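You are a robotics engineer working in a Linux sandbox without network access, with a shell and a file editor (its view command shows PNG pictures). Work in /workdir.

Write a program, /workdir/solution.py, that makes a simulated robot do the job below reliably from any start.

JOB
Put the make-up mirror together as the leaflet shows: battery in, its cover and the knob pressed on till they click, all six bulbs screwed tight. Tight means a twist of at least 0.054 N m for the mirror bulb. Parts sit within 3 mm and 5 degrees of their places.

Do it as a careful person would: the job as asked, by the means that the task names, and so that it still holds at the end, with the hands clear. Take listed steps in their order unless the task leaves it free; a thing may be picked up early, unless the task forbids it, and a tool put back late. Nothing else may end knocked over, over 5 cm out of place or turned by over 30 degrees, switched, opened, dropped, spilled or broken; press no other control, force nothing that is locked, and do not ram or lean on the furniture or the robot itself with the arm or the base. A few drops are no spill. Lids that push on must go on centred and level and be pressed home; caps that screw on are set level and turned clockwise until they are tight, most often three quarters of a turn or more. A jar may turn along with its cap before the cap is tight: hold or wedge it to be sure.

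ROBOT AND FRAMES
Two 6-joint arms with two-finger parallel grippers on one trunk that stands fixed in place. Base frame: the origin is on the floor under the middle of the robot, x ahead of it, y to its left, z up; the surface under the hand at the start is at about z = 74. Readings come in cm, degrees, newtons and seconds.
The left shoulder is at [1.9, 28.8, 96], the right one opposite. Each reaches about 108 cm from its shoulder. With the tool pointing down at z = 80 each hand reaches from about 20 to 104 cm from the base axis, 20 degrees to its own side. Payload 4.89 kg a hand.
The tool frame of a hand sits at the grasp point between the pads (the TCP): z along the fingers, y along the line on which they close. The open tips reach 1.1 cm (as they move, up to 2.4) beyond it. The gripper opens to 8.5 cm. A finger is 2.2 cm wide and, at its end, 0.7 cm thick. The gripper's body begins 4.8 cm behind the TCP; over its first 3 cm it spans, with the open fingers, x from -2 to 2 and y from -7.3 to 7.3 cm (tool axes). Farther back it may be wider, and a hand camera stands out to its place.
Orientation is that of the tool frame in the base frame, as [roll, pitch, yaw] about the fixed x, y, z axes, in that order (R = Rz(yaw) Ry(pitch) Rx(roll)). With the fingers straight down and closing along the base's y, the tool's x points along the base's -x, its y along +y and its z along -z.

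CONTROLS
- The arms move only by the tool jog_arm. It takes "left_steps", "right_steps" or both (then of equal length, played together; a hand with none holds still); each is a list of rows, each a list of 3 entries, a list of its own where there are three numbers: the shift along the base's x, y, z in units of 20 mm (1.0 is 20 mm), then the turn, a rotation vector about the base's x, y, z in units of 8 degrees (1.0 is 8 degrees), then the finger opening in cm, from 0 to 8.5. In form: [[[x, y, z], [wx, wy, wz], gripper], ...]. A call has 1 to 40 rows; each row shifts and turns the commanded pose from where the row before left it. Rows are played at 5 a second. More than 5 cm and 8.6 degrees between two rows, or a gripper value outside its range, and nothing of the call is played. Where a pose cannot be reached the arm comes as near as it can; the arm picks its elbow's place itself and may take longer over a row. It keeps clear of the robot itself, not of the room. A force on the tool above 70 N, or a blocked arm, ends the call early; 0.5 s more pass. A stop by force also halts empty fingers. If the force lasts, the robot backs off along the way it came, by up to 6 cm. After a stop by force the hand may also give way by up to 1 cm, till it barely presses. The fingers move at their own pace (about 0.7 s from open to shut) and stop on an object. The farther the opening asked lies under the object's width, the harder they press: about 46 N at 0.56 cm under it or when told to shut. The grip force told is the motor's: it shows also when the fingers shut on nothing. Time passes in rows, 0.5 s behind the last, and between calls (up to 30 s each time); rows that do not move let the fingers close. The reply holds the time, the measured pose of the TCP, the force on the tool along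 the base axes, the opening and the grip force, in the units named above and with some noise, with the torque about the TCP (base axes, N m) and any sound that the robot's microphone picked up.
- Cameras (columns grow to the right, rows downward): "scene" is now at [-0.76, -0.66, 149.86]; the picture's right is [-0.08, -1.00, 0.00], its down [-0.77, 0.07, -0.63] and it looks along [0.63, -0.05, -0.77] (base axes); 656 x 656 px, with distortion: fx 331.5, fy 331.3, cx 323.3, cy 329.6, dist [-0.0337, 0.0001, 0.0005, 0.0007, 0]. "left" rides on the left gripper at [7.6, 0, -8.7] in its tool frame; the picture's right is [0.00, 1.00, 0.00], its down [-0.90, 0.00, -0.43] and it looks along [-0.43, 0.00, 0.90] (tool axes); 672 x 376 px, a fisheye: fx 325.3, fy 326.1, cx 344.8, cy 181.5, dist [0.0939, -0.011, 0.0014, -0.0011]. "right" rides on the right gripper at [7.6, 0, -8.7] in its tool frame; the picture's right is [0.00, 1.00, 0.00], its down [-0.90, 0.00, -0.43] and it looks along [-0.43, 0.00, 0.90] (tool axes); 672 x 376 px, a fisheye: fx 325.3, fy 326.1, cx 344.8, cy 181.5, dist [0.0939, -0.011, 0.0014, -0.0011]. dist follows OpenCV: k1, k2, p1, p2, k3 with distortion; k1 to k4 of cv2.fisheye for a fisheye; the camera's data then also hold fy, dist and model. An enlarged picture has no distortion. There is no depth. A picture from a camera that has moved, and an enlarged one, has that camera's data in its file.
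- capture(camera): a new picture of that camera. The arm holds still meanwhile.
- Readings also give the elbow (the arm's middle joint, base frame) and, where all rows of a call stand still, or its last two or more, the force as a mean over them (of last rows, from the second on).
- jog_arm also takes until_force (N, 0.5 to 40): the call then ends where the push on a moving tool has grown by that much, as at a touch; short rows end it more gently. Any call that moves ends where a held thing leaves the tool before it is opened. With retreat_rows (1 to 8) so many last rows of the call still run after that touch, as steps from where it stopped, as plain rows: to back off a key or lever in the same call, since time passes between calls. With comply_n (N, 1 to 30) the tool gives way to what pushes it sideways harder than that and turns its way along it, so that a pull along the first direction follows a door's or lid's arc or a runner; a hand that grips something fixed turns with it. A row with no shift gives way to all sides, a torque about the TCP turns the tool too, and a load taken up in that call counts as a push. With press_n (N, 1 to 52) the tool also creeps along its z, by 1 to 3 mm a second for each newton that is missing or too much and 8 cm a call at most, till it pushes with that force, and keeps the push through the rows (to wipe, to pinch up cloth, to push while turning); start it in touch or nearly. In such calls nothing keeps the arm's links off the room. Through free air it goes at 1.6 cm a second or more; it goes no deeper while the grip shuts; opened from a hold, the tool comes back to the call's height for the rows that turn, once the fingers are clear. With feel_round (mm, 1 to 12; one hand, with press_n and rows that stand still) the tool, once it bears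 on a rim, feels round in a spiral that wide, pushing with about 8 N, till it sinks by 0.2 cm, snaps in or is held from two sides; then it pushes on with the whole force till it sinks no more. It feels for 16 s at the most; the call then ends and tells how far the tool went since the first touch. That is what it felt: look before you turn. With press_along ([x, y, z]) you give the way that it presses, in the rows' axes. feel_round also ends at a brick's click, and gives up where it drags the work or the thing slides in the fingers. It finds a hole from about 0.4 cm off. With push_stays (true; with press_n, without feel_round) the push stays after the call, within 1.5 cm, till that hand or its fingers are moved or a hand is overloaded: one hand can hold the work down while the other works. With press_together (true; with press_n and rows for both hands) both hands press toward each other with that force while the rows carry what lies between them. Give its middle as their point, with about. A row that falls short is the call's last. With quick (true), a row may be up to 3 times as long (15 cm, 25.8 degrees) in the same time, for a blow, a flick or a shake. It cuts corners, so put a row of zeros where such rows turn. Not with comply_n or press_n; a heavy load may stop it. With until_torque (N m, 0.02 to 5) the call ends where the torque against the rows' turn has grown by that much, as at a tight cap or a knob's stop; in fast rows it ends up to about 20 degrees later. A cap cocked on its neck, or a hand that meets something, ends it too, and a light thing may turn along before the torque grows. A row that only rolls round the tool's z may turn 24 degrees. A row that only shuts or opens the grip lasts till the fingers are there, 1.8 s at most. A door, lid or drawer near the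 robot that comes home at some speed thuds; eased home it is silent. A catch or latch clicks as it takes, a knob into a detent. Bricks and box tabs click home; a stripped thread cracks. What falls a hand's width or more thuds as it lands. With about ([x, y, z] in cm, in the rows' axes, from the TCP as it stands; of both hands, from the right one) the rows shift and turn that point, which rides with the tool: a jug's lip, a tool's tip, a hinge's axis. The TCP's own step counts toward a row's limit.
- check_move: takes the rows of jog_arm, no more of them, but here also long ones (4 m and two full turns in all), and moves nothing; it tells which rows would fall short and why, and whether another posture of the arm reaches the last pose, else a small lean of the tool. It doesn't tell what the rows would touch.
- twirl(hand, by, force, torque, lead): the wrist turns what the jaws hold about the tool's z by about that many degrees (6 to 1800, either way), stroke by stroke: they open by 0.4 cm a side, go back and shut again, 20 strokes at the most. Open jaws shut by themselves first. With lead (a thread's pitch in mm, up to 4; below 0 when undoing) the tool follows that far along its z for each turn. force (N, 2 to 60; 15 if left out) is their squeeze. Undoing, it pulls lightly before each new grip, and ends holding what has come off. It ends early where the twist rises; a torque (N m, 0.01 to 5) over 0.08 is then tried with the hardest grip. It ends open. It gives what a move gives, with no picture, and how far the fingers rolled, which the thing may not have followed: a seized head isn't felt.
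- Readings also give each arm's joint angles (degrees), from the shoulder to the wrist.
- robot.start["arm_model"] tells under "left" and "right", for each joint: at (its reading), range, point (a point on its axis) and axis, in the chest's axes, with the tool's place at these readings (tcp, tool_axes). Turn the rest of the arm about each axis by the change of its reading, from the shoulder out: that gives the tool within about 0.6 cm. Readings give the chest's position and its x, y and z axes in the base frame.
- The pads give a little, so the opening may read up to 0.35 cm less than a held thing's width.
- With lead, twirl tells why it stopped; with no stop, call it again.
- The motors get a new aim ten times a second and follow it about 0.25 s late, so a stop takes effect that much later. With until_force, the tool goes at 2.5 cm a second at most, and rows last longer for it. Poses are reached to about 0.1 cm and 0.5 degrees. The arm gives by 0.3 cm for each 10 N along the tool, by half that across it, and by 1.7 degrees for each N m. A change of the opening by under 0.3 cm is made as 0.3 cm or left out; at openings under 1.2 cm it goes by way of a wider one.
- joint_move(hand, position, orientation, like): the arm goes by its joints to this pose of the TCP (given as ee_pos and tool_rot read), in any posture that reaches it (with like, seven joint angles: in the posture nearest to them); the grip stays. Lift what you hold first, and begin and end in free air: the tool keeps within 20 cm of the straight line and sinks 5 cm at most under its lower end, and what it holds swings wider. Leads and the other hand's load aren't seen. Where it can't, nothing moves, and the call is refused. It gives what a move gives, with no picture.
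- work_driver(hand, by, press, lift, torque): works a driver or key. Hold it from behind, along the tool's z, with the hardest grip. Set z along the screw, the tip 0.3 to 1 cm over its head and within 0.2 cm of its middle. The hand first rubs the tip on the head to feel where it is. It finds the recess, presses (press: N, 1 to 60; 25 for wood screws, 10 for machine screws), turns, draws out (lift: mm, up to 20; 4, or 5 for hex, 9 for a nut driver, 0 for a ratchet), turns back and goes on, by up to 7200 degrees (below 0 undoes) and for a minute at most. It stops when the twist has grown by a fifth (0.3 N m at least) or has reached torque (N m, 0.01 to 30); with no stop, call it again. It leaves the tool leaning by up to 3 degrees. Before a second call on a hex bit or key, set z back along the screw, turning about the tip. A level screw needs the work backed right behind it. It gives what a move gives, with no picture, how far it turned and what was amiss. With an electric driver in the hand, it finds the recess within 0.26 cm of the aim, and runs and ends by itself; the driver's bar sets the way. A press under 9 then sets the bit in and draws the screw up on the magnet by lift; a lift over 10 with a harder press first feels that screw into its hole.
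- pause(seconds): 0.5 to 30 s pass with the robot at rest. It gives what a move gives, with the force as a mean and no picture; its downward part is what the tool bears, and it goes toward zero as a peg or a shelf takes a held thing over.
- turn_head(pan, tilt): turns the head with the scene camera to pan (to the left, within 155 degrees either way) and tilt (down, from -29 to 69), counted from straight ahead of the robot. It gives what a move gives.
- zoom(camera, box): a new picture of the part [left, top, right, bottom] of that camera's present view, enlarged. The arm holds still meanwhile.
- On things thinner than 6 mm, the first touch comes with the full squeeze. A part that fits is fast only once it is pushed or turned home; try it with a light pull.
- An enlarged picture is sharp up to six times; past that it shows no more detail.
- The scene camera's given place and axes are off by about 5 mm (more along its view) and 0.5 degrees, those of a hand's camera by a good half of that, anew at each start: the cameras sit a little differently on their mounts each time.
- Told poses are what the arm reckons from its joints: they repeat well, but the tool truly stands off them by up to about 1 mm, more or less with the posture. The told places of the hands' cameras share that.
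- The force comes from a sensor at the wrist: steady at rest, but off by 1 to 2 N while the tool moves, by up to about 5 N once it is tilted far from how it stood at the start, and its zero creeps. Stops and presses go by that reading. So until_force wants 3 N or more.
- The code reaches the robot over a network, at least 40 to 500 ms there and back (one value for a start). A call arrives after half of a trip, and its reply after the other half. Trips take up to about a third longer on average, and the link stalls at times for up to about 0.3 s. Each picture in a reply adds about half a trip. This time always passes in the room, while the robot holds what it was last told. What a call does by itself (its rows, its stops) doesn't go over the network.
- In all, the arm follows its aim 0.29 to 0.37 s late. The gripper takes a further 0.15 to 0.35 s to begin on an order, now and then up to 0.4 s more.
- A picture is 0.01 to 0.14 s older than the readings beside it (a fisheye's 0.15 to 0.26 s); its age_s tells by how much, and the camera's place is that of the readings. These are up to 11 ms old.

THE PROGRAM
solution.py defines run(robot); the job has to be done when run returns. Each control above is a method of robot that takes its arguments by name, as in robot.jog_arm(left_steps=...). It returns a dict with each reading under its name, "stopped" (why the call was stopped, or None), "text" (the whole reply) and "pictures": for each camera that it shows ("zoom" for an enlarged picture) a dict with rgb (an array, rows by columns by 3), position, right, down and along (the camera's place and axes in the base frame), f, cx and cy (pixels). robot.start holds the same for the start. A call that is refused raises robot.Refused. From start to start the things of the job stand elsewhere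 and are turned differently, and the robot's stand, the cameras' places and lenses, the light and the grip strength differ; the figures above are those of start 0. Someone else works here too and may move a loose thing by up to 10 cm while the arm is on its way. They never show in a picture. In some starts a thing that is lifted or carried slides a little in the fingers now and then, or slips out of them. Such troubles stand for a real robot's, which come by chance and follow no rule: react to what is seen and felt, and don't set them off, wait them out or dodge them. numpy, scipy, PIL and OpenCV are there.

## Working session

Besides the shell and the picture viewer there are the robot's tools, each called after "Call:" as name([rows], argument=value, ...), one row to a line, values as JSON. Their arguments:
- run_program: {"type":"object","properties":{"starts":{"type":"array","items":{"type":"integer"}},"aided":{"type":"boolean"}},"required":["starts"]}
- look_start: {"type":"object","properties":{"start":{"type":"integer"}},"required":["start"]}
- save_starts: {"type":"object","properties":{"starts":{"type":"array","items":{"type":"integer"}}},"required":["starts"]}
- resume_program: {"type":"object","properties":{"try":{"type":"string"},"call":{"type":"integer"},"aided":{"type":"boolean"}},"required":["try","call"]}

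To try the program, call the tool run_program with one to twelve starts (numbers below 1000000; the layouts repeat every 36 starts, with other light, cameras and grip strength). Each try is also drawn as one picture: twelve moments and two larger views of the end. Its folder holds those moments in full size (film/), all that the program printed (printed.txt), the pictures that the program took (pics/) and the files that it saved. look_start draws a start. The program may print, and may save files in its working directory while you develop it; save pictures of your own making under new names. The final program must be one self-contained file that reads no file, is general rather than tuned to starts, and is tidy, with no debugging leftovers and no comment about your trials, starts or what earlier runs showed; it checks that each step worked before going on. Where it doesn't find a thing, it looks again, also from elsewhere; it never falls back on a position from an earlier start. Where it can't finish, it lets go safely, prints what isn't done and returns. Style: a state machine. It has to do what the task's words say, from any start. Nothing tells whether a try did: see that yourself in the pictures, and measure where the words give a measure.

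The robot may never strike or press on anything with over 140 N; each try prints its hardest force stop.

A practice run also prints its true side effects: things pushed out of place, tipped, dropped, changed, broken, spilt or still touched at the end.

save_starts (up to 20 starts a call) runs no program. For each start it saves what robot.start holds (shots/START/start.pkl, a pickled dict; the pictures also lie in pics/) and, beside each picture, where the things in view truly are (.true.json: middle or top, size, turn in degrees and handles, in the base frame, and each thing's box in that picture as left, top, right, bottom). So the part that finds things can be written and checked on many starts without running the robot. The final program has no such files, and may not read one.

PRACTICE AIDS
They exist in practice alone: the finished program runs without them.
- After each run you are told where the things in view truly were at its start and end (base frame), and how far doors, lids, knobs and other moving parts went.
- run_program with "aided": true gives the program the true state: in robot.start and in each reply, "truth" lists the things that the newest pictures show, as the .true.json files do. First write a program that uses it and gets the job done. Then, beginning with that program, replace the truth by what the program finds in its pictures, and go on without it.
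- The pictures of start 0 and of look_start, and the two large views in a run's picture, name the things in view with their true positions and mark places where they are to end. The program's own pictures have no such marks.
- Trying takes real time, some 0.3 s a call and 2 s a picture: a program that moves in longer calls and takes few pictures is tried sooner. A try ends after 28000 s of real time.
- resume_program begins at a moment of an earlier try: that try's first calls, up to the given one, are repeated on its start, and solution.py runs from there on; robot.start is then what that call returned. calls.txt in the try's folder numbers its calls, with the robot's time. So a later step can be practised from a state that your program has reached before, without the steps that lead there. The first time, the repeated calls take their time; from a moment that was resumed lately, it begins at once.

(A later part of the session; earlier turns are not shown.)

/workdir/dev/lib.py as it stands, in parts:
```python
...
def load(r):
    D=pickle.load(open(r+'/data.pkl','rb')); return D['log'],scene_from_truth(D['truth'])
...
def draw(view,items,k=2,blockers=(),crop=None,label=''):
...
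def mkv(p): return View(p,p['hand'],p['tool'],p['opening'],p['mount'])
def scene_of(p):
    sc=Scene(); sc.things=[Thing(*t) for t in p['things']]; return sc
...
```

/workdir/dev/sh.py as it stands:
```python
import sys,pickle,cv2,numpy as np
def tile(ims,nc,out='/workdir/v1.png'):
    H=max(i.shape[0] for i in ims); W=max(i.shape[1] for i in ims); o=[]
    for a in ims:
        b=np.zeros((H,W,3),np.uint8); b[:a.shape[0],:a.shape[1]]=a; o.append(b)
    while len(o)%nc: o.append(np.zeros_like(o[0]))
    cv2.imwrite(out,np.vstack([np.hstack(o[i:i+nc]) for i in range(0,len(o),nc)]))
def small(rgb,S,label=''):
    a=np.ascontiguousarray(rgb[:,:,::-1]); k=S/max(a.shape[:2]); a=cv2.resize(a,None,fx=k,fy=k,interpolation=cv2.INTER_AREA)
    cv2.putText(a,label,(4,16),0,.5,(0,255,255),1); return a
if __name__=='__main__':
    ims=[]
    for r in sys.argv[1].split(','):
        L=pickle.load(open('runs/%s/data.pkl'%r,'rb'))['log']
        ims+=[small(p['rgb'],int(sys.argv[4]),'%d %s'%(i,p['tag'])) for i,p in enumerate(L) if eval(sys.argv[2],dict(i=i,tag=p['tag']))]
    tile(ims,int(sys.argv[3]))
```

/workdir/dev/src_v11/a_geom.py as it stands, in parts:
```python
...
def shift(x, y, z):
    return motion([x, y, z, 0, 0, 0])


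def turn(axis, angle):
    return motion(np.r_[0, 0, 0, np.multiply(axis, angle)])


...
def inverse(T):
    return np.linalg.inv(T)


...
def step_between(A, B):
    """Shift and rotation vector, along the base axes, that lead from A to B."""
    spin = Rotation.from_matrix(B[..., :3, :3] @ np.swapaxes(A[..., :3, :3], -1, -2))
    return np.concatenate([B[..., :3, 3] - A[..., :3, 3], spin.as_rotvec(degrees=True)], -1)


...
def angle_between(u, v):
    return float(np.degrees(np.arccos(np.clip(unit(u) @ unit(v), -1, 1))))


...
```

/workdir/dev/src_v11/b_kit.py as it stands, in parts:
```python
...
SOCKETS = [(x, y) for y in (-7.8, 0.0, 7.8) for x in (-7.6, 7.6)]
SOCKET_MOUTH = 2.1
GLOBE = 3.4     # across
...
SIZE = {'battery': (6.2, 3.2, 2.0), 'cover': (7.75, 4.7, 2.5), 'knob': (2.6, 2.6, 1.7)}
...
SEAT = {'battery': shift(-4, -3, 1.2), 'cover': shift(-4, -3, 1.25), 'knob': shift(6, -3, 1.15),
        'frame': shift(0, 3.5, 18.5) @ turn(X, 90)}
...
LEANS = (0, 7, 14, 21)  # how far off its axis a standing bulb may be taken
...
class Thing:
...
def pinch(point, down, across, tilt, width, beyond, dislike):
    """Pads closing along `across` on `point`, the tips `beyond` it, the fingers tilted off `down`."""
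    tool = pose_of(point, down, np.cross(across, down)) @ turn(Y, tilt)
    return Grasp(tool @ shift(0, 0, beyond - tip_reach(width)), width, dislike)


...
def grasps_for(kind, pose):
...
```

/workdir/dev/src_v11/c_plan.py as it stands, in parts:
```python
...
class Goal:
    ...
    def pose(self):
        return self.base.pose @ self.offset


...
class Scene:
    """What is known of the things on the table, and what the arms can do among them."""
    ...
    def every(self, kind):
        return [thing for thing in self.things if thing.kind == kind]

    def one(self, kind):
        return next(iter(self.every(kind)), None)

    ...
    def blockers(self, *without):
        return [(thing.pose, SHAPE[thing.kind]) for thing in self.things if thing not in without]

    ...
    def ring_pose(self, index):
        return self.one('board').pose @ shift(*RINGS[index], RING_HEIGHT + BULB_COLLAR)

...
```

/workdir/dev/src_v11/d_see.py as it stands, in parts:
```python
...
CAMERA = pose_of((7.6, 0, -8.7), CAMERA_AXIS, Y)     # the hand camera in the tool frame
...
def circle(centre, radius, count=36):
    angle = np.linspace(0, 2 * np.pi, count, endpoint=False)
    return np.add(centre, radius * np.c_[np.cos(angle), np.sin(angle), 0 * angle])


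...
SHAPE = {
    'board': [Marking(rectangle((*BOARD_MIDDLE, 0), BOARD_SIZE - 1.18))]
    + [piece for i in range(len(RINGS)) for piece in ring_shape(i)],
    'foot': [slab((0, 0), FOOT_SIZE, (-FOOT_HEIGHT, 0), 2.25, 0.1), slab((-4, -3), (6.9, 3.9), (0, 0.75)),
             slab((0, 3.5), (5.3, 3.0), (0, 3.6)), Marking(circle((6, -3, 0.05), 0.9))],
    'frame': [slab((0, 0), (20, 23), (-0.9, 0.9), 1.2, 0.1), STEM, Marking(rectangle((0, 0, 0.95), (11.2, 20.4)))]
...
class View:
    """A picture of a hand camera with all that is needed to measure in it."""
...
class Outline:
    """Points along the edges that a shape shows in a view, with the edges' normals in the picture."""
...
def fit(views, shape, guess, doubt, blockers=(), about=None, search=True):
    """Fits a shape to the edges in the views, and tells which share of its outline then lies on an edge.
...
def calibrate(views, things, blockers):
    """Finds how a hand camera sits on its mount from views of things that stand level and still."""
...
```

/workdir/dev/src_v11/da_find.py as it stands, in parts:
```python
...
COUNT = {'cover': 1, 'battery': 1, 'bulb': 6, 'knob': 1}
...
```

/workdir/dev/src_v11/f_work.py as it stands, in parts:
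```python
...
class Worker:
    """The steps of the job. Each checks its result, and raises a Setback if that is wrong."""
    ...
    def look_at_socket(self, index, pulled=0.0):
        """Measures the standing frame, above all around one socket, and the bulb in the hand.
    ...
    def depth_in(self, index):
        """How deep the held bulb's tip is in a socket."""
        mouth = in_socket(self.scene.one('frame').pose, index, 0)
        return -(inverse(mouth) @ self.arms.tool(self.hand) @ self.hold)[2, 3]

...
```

```bash
cd /workdir; cat > /tmp/r3053.py <<'E'
exec(open('/workdir/dev/lib.py').read())
import json
R='/workdir/runs/048_start3053/'
fs=[f for f in sorted(glob.glob(R+'pics/*.png'),key=lambda f:int(os.path.basename(f).split('_')[0])) if not os.path.basename(f).startswith('000')]
calls=[int(l.split()[0]) for l in open(R+'calls.txt') if l.split()[-1] in('capture','zoom')]
F=dict(zip(calls,fs))
def pic(c):
    p=json.load(open(F[c][:-3]+'json')); p['rgb']=cv2.imread(F[c])[:,:,::-1].copy(); return p
def tool(c):
    p=pic(c); C=np.eye(4); C[:3,:3]=np.c_[p['right'],p['down'],p['along']]; C[:3,3]=p['position']; C[:3,:3]=Rotation.from_matrix(C[:3,:3]).as_matrix(); return C@inverse(CAMERA)
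def vw(c,tc,op,err): return View(pic(c),'left',tool(tc),op,err)
LAY=pickle.load(open('/workdir/dev/layouts2.pkl','rb'))
sc=Scene(); sc.things=[Thing(k,p.copy(),pl) for k,p,pl in LAY[29]]
board,foot,frame=(sc.one(k) for k in('board','foot','frame'))
cal=[c for c in calls[:12] if 'left' in F[c]][1:4]
err,poses,q=calibrate([vw(c,c,8.5,np.eye(4)) for c in cal],[foot,board],[foot,frame]); print(cal,q)
foot.pose,board.pose=poses
for k in SIZE: t=sc.one(k); t.pose=foot.pose@SEAT[k]; t.place='seat'
bs=sc.every('bulb')
for i,b in enumerate(bs): b.pose=sc.ring_pose(i); b.place=('ring',i)
frame.pose=foot.pose@SEAT['frame']; frame.place='seat'
class A:
    def tool(s,h): return tool(s.c)
    def picture(s,h): return vw(s.c,s.c,3.33,err)
    def enlarged(s,*a): return vw(s.c+1,s.c,3.33,err)
w=Worker.__new__(Worker); w.arms=A(); w.scene=sc; w.hand='left'; w.held=bs[3]; bs[3].place=None
w.arms.c=262
w.hold=min((inverse(g.tool) for g in grasps_for('bulb',np.eye(4)) if abs(g.dislike-1.4)<.01),key=lambda h:angle_between((tool(262)@h)[:3,2],frame.pose[:3,2]))
import builtins
def note(*a,view=None,items=()): print(*[np.round(x,2) if isinstance(x,(float,np.ndarray,np.floating)) else x for x in a])
w.look_at_socket(0); w.look_at_socket(0); print('depth',w.depth_in(0)); standing=frame.pose.copy(); hold=w.hold.copy()
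w.arms.c=285; d=w.depth_in(0); print('depth before look',d)
try: w.look_at_socket(0,max(.55-.1-d,0)); print('depth after',w.depth_in(0))
except Setback as e: print(e)
blk=sc.blockers(frame,w.held)+[(tool(285)@hold,SHAPE['bulb'])]; views=[w.arms.picture(0),w.arms.enlarged()]
mouth=standing@shift(*SOCKETS[0],SOCKET_MOUTH)
for out in (0,.3,.6,.9,1.2):
    for doubt in((0.3,0.1,0.3,.6+1.7,1.0,0.4),(.15,.05,.05,.3,.5,.2)):
        s,q=fit(views,SHAPE['frame'],standing@shift(0,0,out),doubt,blk,mouth); print(out,'%.2f'%q,(inverse(mouth)@s@inverse(standing)@mouth)[:3,3],end='   |   ')
    print()
cv2.imwrite('/tmp/o.png',np.hstack([cv2.resize(draw(v,[(SHAPE['frame'],standing),(SHAPE['bulb'],tool(285)@hold)],2),None,fx=700/2/v.rgb.shape[0],fy=700/2/v.rgb.shape[0]) for v in views]))
E
python /tmp/r3053.py
```

```text
[15, 17, 19] 0.8817350822574094
held bulb 0.33 0.24 [ -0.13  -0.    -0.03  -0.78 -14.59   0.17] [  0.36  -0.01   0.02   0.17 -17.77  -0.25]
socket 0 0.66 [ 0.12  0.01 -0.07 -0.35 -0.11 -0.1 ]

held bulb 0.31 0.23 [ 0.04  0.    0.   -0.01 -2.21  0.31] [ 0.32 -0.01  0.35  0.1  -5.09 -0.26]
socket 0 0.66 [ 0.03 -0.02 -0.01 -0.09 -0.1  -0.03]

depth -1.607506743408968
depth before look -0.2942482711050771
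held bulb 0.29 0.26 [ 0.19 -0.01  0.02  2.83  2.42  0.46] [-0.01  0.    1.13  1.63  1.22  0.01]
the bulb cannot be made out between the fingers
0 0.76 [-0.12  0.01  0.04]   |   0 0.76 [-0.11  0.    0.03]   |   
0.3 0.76 [-0.11  0.    0.06]   |   0.3 0.71 [-0.02 -0.02  0.22]   |   
0.6 0.71 [-0.08  0.17  0.33]   |   0.6 0.64 [-0.07 -0.05  0.52]   |   
0.9 0.75 [-0.07 -0.01  0.1 ]   |   0.9 0.47 [0.16 0.04 0.91]   |   
1.2 0.75 [-0.1  -0.    0.11]   |   1.2 0.47 [ 0.01 -0.    1.2 ]   |   
```

View /tmp/o.png

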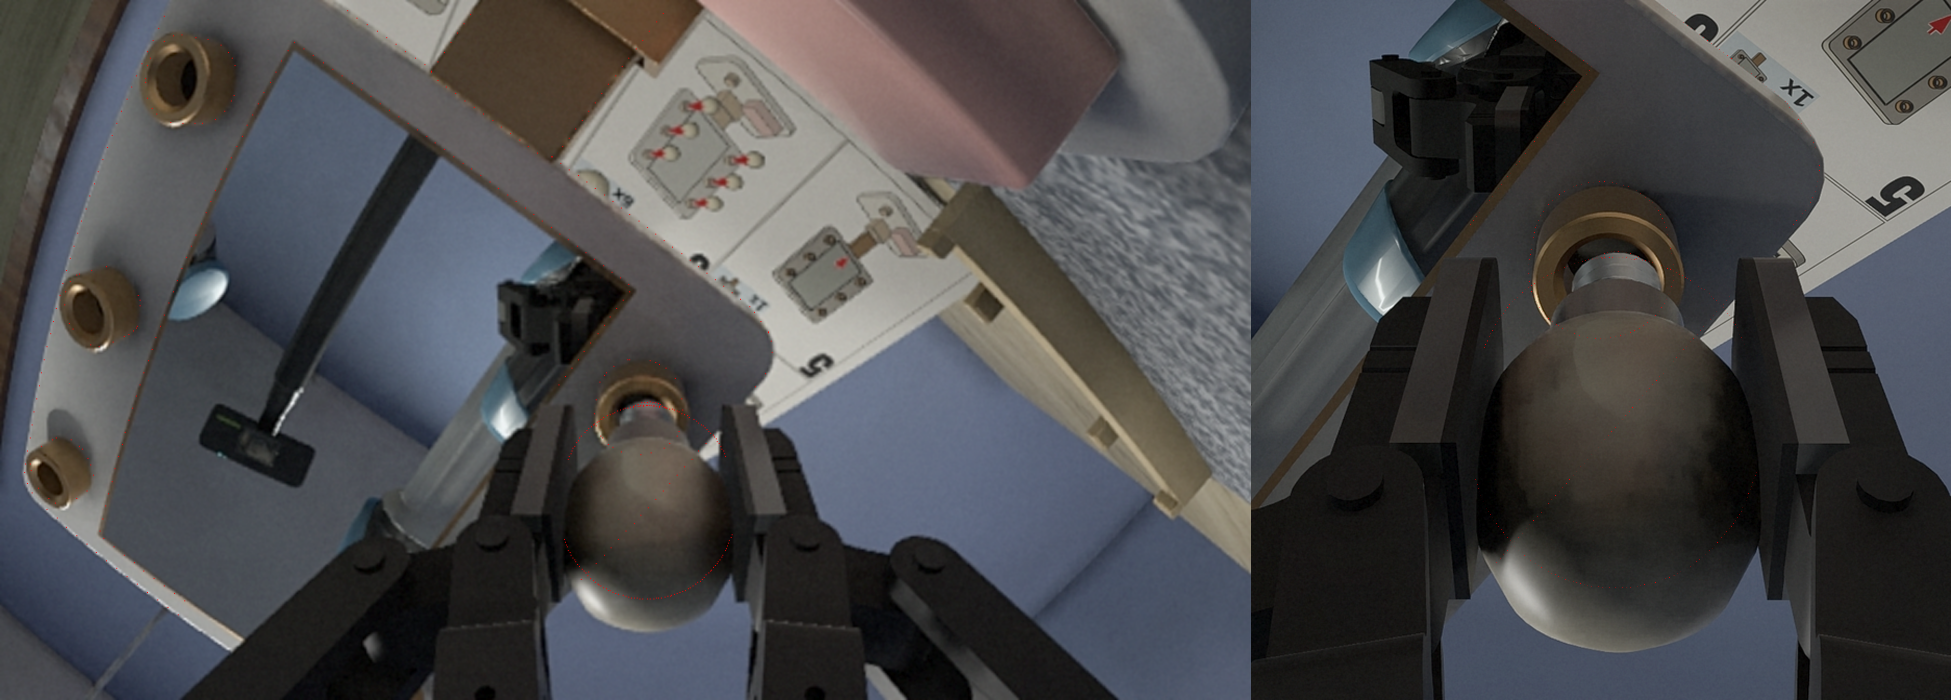

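```bash
cd /workdir; cat > /tmp/r2.py <<'E'
src=open('/tmp/r3053.py').read().split("w.hold=min(")[0]
exec(src)
def note(*a,view=None,items=()):
    if a[0]: print('   ',*[np.round(x,2) if isinstance(x,(float,np.ndarray,np.floating)) else x for x in a])
st0=frame.pose.copy(); ims=[]
for lean in LEANS:
    print('lean',lean); w.hold=inverse(pinch((0,0,0),-Z,Y,-lean,GLOBE,2.0,0).tool); frame.pose=st0.copy(); w.arms.c=262
    print('   axis off',round(angle_between((tool(262)@w.hold)[:3,2],frame.pose[:3,2]),1))
    if angle_between((tool(262)@w.hold)[:3,2],frame.pose[:3,2])>4: continue
    try:
        w.look_at_socket(0); print('   depth',w.depth_in(0)); v=w.arms.enlarged(); ims.append(draw(v,[(SHAPE['bulb'],v.tool@w.hold)],1.5))
        w.arms.c=285; d=w.depth_in(0); print('   depth before look',d); v=w.arms.enlarged(); ims.append(draw(v,[(SHAPE['bulb'],v.tool@w.hold)],1.5))
        w.look_at_socket(0,max(.55-.1-d,0)); print('   depth after',w.depth_in(0)); ims.append(draw(v,[(SHAPE['bulb'],v.tool@w.hold)],1.5))
    except Setback as e: print('   ',e)
cv2.imwrite('/tmp/o.png',np.hstack([cv2.resize(a,(560,560)) for a in ims]))
E
sed -i 's/1\.5))/2))/g' /tmp/r2.py; python /tmp/r2.py; grep -h "held bulb" runs/04[4-7]*/notes.txt | awk '{print $5}' | sort -n | awk '{a[NR]=$1} END{print NR, a[1],a[2],a[3],a[4],a[5],a[int(NR*.05)],a[int(NR*.25)],a[int(NR/2)]}'
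```

```text
[15, 17, 19] 0.8817350822574094
lean 0
   axis off 7.0
lean 7
   axis off 0.1
    held bulb 0.33 0.24 [ -0.13  -0.    -0.03  -0.78 -14.59   0.17] [  0.36  -0.01   0.02   0.17 -17.77  -0.25]
    socket 0 0.66 [ 0.12  0.01 -0.07 -0.35 -0.11 -0.1 ]
   depth -1.5869778335948923
   depth before look -0.2636644004880911
    held bulb 0.28 0.27 [ 0.2  -0.    0.03  2.84  0.56  0.35] [ 0.02  0.    1.14  1.63 -1.03 -0.07]
    the bulb cannot be made out between the fingers
lean 14
   axis off 7.0
lean 21
   axis off 14.0
200 0.21 0.36 0.37 0.37 0.37 0.39 0.50 0.56
```

View /tmp/o.png

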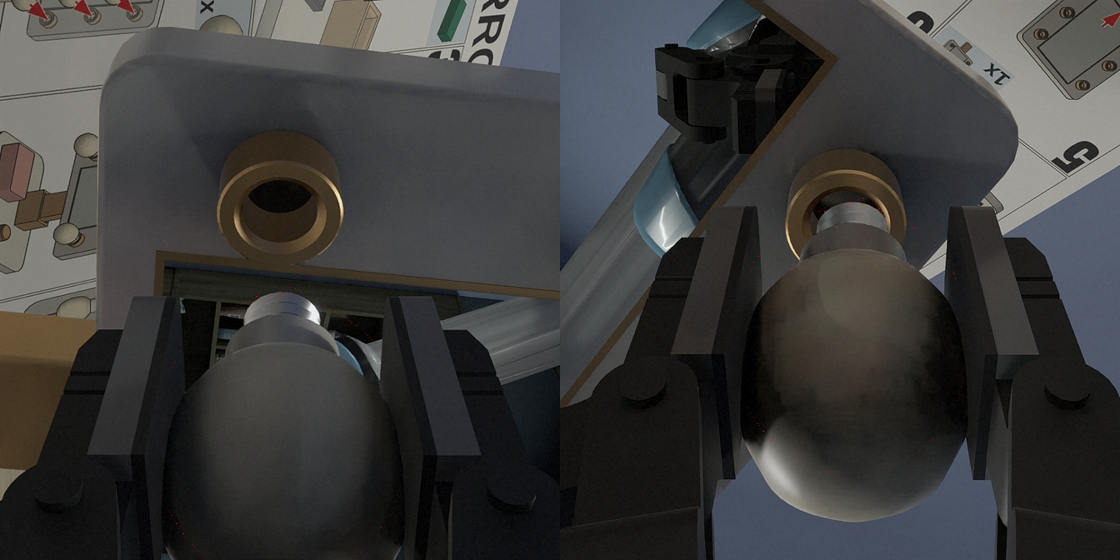

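```bash
cd /workdir; grep -n "^def fit(" -B2 -A42 dev/src/d_see.py; cat > /tmp/r3.py <<'E'
exec(open('/tmp/r3053.py').read().split("w.hold=min(")[0])
hold=inverse(pinch((0,0,0),-Z,Y,-7,GLOBE,2.0,0).tool); print(hold[:3,3]); ims=[]
for c in (262,285):
    w.arms.c=c; v=w.arms.enlarged(); T=v.tool; res=[]
    for x,z,a in product((-.8,-.4,0,.4,.8),(-1.2,-.8,-.4,0,.4,.8),(-15,0,15)):
        g=T@shift(x,0,z)@hold@turn(Y,a); about=T@shift(*(inverse(T)@g)[:3,3])
        p,q=fit([v],SHAPE['bulb'],g,(0.15,0.03,0.1,3,4,3),[],about); res.append((q,step_between(hold,inverse(T)@p),p))
    res.sort(key=lambda r:-r[0])
    for q,s,p in res[:4]: print(c,'%.2f'%q,s)
    a=draw(v,[],2)
    for u in Outline(v,SHAPE['bulb'],res[0][2],[],500).pixels: cv2.circle(a,tuple(int(round(t)) for t in (u+.5)*2-.5),3,(0,0,255),-1)
    ims.append(cv2.resize(a,(560,560),interpolation=cv2.INTER_AREA))
cv2.imwrite('/tmp/o.png',np.hstack(ims))
E
python /tmp/r3.py
```

```text
274-
275-
276:def fit(views, shape, guess, doubt, blockers=(), about=None, search=True):
277-    """Fits a shape to the edges in the views, and tells which share of its outline then lies on an edge.
278-
279-    `doubt` is how far the guess may be off along and about the axes of the frame `about`
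280-    (by default the base axes at the guess); zero holds that freedom fixed.
281-    """
282-    doubt = np.array(doubt, float)
283-    about = shift(*guess[:3, 3]) if about is None else about
284-    held = inverse(about) @ guess
285-
286-    def pose(values):
287-        return about @ motion(values) @ held
288-
289-    def outlines(values, count):
290-        return [Outline(view, shape, pose(values), blockers, count) for view in views]
291-
292-    values, spread = np.zeros(6), doubt.copy()
293-    rng = np.random.default_rng(0)
294-    for blur in doubt[:3].max() * np.array([0.4, 0.25, 0.15, 0.1]) if search else ():
295-        trials = np.vstack([values, values + rng.normal(size=(400, 6)) * spread])
296-        lines = outlines(values, 120)
297-        score = sum(line.agreement(pose(trials), blur) for line in lines)
298-        score = score / max(sum(len(line.points) for line in lines), 1)
299-        score -= 0.006 * ((trials / np.maximum(doubt, 1e-9)) ** 2).sum(1)
300-        best = trials[np.argsort(-score)[:12]]
301-        values, spread = best[0], np.maximum(1.2 * best.std(0), 0.35 * spread)
302-    for reach in (0.3, 0.2, 0.15, 0.1, 0.1):
303-        lines = outlines(values, 400)
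304-        terms = [edge_terms(line, reach) for line in lines]
305-
306-        def residuals(trial):
307-            return np.concatenate([((line.view.project(moved(pose(trial), line.points)) - found)
308-                                    * line.normals).sum(1) * weight for line, (found, weight) in zip(lines, terms)])
309-
310-        values = rigid_fit(residuals, doubt, values)
311-    lines = outlines(values, 400)
312-    points = sum(len(line.points) for line in lines)
313-    support = sum(line.agreement(pose(values)[None], 0.04)[0] for line in lines)
314-    return pose(values), support / (points + 10)
315-
316-
317-def showing(view, piece, pose, blockers):
318-    """Which share of the outline of one piece of a shape lies on edges of the view."""
[15, 17, 19] 0.8817350822574094
[-0.    0.    0.33]
262 0.58 [-0.92  0.02 -0.07 -0.35 -1.72 -0.06]
262 0.58 [-0.93  0.02 -0.06 -0.33 -1.28  0.08]
262 0.56 [-0.73  0.02 -0.37 -0.22 -1.66  0.03]
262 0.54 [-0.66  0.02 -0.46 -0.25 -1.92 -0.03]
285 0.69 [-0.87  0.03 -0.15 -0.09 -1.13 -0.05]
285 0.69 [-0.84  0.03 -0.19 -0.06 -1.5  -0.06]
285 0.68 [-0.79  0.03 -0.25 -0.06 -1.74  0.  ]
285 0.66 [-0.98  0.02 -0.04 -0.26 -0.28 -0.  ]
```

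View /tmp/o.png

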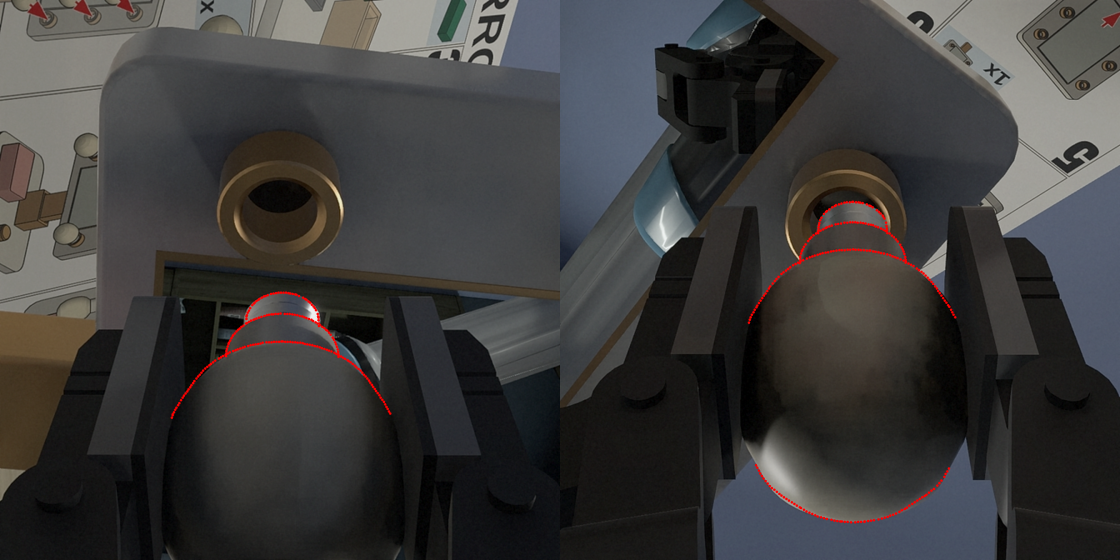

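```bash
cd /workdir; cat > /tmp/slide.py <<'E'
exec(open('/workdir/dev/lib.py').read())
part=int(sys.argv[1]); recs=[]
for r in sorted(glob.glob('/workdir/runs/04[467]_*/log.pkl')):
    for p in pickle.load(open(r,'rb')):
        t=p['tag'].split()
        if t and t[0]=='held' and t[1] in COUNT and float(t[2])>=float(t[3])-.04: recs.append((r[14:27],p))
rng=np.random.default_rng(1)
recs=[x for x in recs if x[1]['tag'].split()[1]!='bulb' or rng.random()<.4][part::2]
out=[]
for r,p in recs:
    p['rgb']=cv2.imdecode(p['rgb'],1); v=mkv(p); sc=scene_of(p); kind,true=p['items'][0]; tool=v.tool; H=inverse(tool)@true
    bl=[(b.pose,SHAPE['bulb']) for b in sc.every('bulb') if b.place]
    doubt=np.array((0.15,0.03,0.1,3,4,3) if kind=='bulb' else (0.15,0.03,0.02,0.1,0.2,0.3))
    def fh(h,d): return fit([v],SHAPE[kind],tool@h,d,bl,tool@shift(*h[:3,3]))
    for k in range(4):
        a=rng.uniform(0,2*np.pi); m=rng.uniform(.4,1.2)*(k>0); s=np.array([m*np.cos(a),0,m*np.sin(a)*.8]); ang=rng.normal(0,3)*(k>0)
        h=shift(*s)@shift(*H[:3,3])@turn(Y,ang)@shift(*-H[:3,3])@H
        t0=time.process_time()
        F=[fh(h,doubt),fh(h,doubt+[.55,0,.45,0,10,0])]
        G=[fh(shift(x,0,z)@h,doubt+[.05,0,.15,0,3,0]) for x,z in product((-1,-.5,0,.5,1),(-.6,0,.6)) if x or z]
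        out.append((r,kind,k,s,float(p['tag'].split()[2]),[(step_between(H,inverse(tool)@T),q) for T,q in F+G],time.process_time()-t0))
pickle.dump(out,open('/tmp/slide%d.pkl'%part,'wb'))
E
(OMP_NUM_THREADS=1 python /tmp/slide.py 0 & OMP_NUM_THREADS=1 python /tmp/slide.py 1; wait); cat > /tmp/slide2.py <<'E'
import pickle,numpy as np
O=pickle.load(open('/tmp/slide0.pkl','rb'))+pickle.load(open('/tmp/slide1.pkl','rb'))
print(len(O),'cpu',np.mean([o[-1] for o in O]))
def pick(o,new,m2=None):
    F=o[5]; m=.05 if o[1]=='bulb' else .08
    s=max(F[1:] if new else F[1:2],key=lambda f:f[1])
    return s if s[1]>F[0][1]+m else F[0]
for kind in('bulb','battery','cover','knob'):
  for slid in(0,1):
    S=[o for o in O if o[1]==kind and (o[2]>0)==slid]; line='%-8s slid %d n %3d'%(kind,slid,len(S))
    for new in(0,1):
        R=[pick(o,new) for o in S]; e=np.array([np.linalg.norm(r[0][:3]) for r in R]); a=np.array([np.linalg.norm(r[0][3:]) for r in R]); q=np.array([r[1] for r in R])
        line+=' | %s: off>.2cm %3d  >.4cm %3d  >4deg %3d  q<.3 %3d'%('new' if new else 'old',(e>.2).sum(),(e>.4).sum(),(a>4).sum(),(q<.3).sum())
    print(line)
E
python /tmp/slide2.py
```

```text
448 cpu 0.8634475008504465
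bulb     slid 0 n  76 | old: off>.2cm   0  >.4cm   0  >4deg   1  q<.3   0 | new: off>.2cm   1  >.4cm   0  >4deg   1  q<.3   0
bulb     slid 1 n 228 | old: off>.2cm  57  >.4cm  28  >4deg  32  q<.3   6 | new: off>.2cm  33  >.4cm   2  >4deg  21  q<.3   0
battery  slid 0 n  12 | old: off>.2cm   0  >.4cm   0  >4deg   0  q<.3   0 | new: off>.2cm   0  >.4cm   0  >4deg   0  q<.3   0
battery  slid 1 n  36 | old: off>.2cm   4  >.4cm   1  >4deg   0  q<.3   0 | new: off>.2cm   0  >.4cm   0  >4deg   0  q<.3   0
cover    slid 0 n  12 | old: off>.2cm   0  >.4cm   0  >4deg   0  q<.3   0 | new: off>.2cm   0  >.4cm   0  >4deg   0  q<.3   0
cover    slid 1 n  36 | old: off>.2cm  10  >.4cm   4  >4deg   8  q<.3   0 | new: off>.2cm   2  >.4cm   0  >4deg   1  q<.3   0
knob     slid 0 n  12 | old: off>.2cm   0  >.4cm   0  >4deg   0  q<.3   0 | new: off>.2cm   0  >.4cm   0  >4deg   0  q<.3   0
knob     slid 1 n  36 | old: off>.2cm  10  >.4cm   3  >4deg   3  q<.3   0 | new: off>.2cm   9  >.4cm   1  >4deg   1  q<.3   0
```

```bash
cd /workdir; ls; ls dev dev/src; cmp solution.py dev/final_v5.py && echo same; wc -l solution.py
```

```text
__pycache__
dev
pics
runs
sheet0.png
sheet12.png
sheet18.png
sheet6.png
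shots
solution.py
start0
t1.py
t2.py
t3.py
t4.py
v1.png
v2.png
dev:
base0.py
build.sh
cal.pkl
collect.py
e1.py
e2.py
e3.py
e30.py
e31.py
e32.py
e33.py
e4.py
ed.py
ev.sh
final_v1.py
final_v2.py
final_v3.py
final_v4.py
final_v5.py
kin0.py
lay.py
layouts.pkl
layouts2.pkl
lib.py
mock.py
note.py
pp.sh
rect.py
resume.py
sh.py
shapefit.py
sheet.py
show.py
show2.py
src
src_v1
src_v10
src_v11
src_v2
src_v3
src_v4
src_v5
src_v6
src_v7
src_v8
src_v9
t28.py
t28b.py
t28c.py
t28d.py
t28e.py
t33.py
t_a.py
t_b.py
t_b6.py
t_b7.py
t_c.py
t_d.py
t_e.py
t_f.py
t_f1.py
t_f2.py
t_f3.py
t_g.py
t_kin.py
t_l.py
t_mc.py
t_p2.py
t_plan.py
t_r.py
t_u.py
t_v1.py
t_v2.py
t_v3.py
t_v4.py
t_v5.py
t_v6.py
t_v7.py
t_w.py
t_w2.py
truthscene.py
x0.py
x1.py
x2.py
x3.py
x4.py
x5.py
x6.py
x7.py
x8.py
x9.py

dev/src:
a_geom.py
b_kit.py
c_plan.py
d_see.py
da_find.py
e_arms.py
f_work.py
g_job.py
same
2414 solution.py
```

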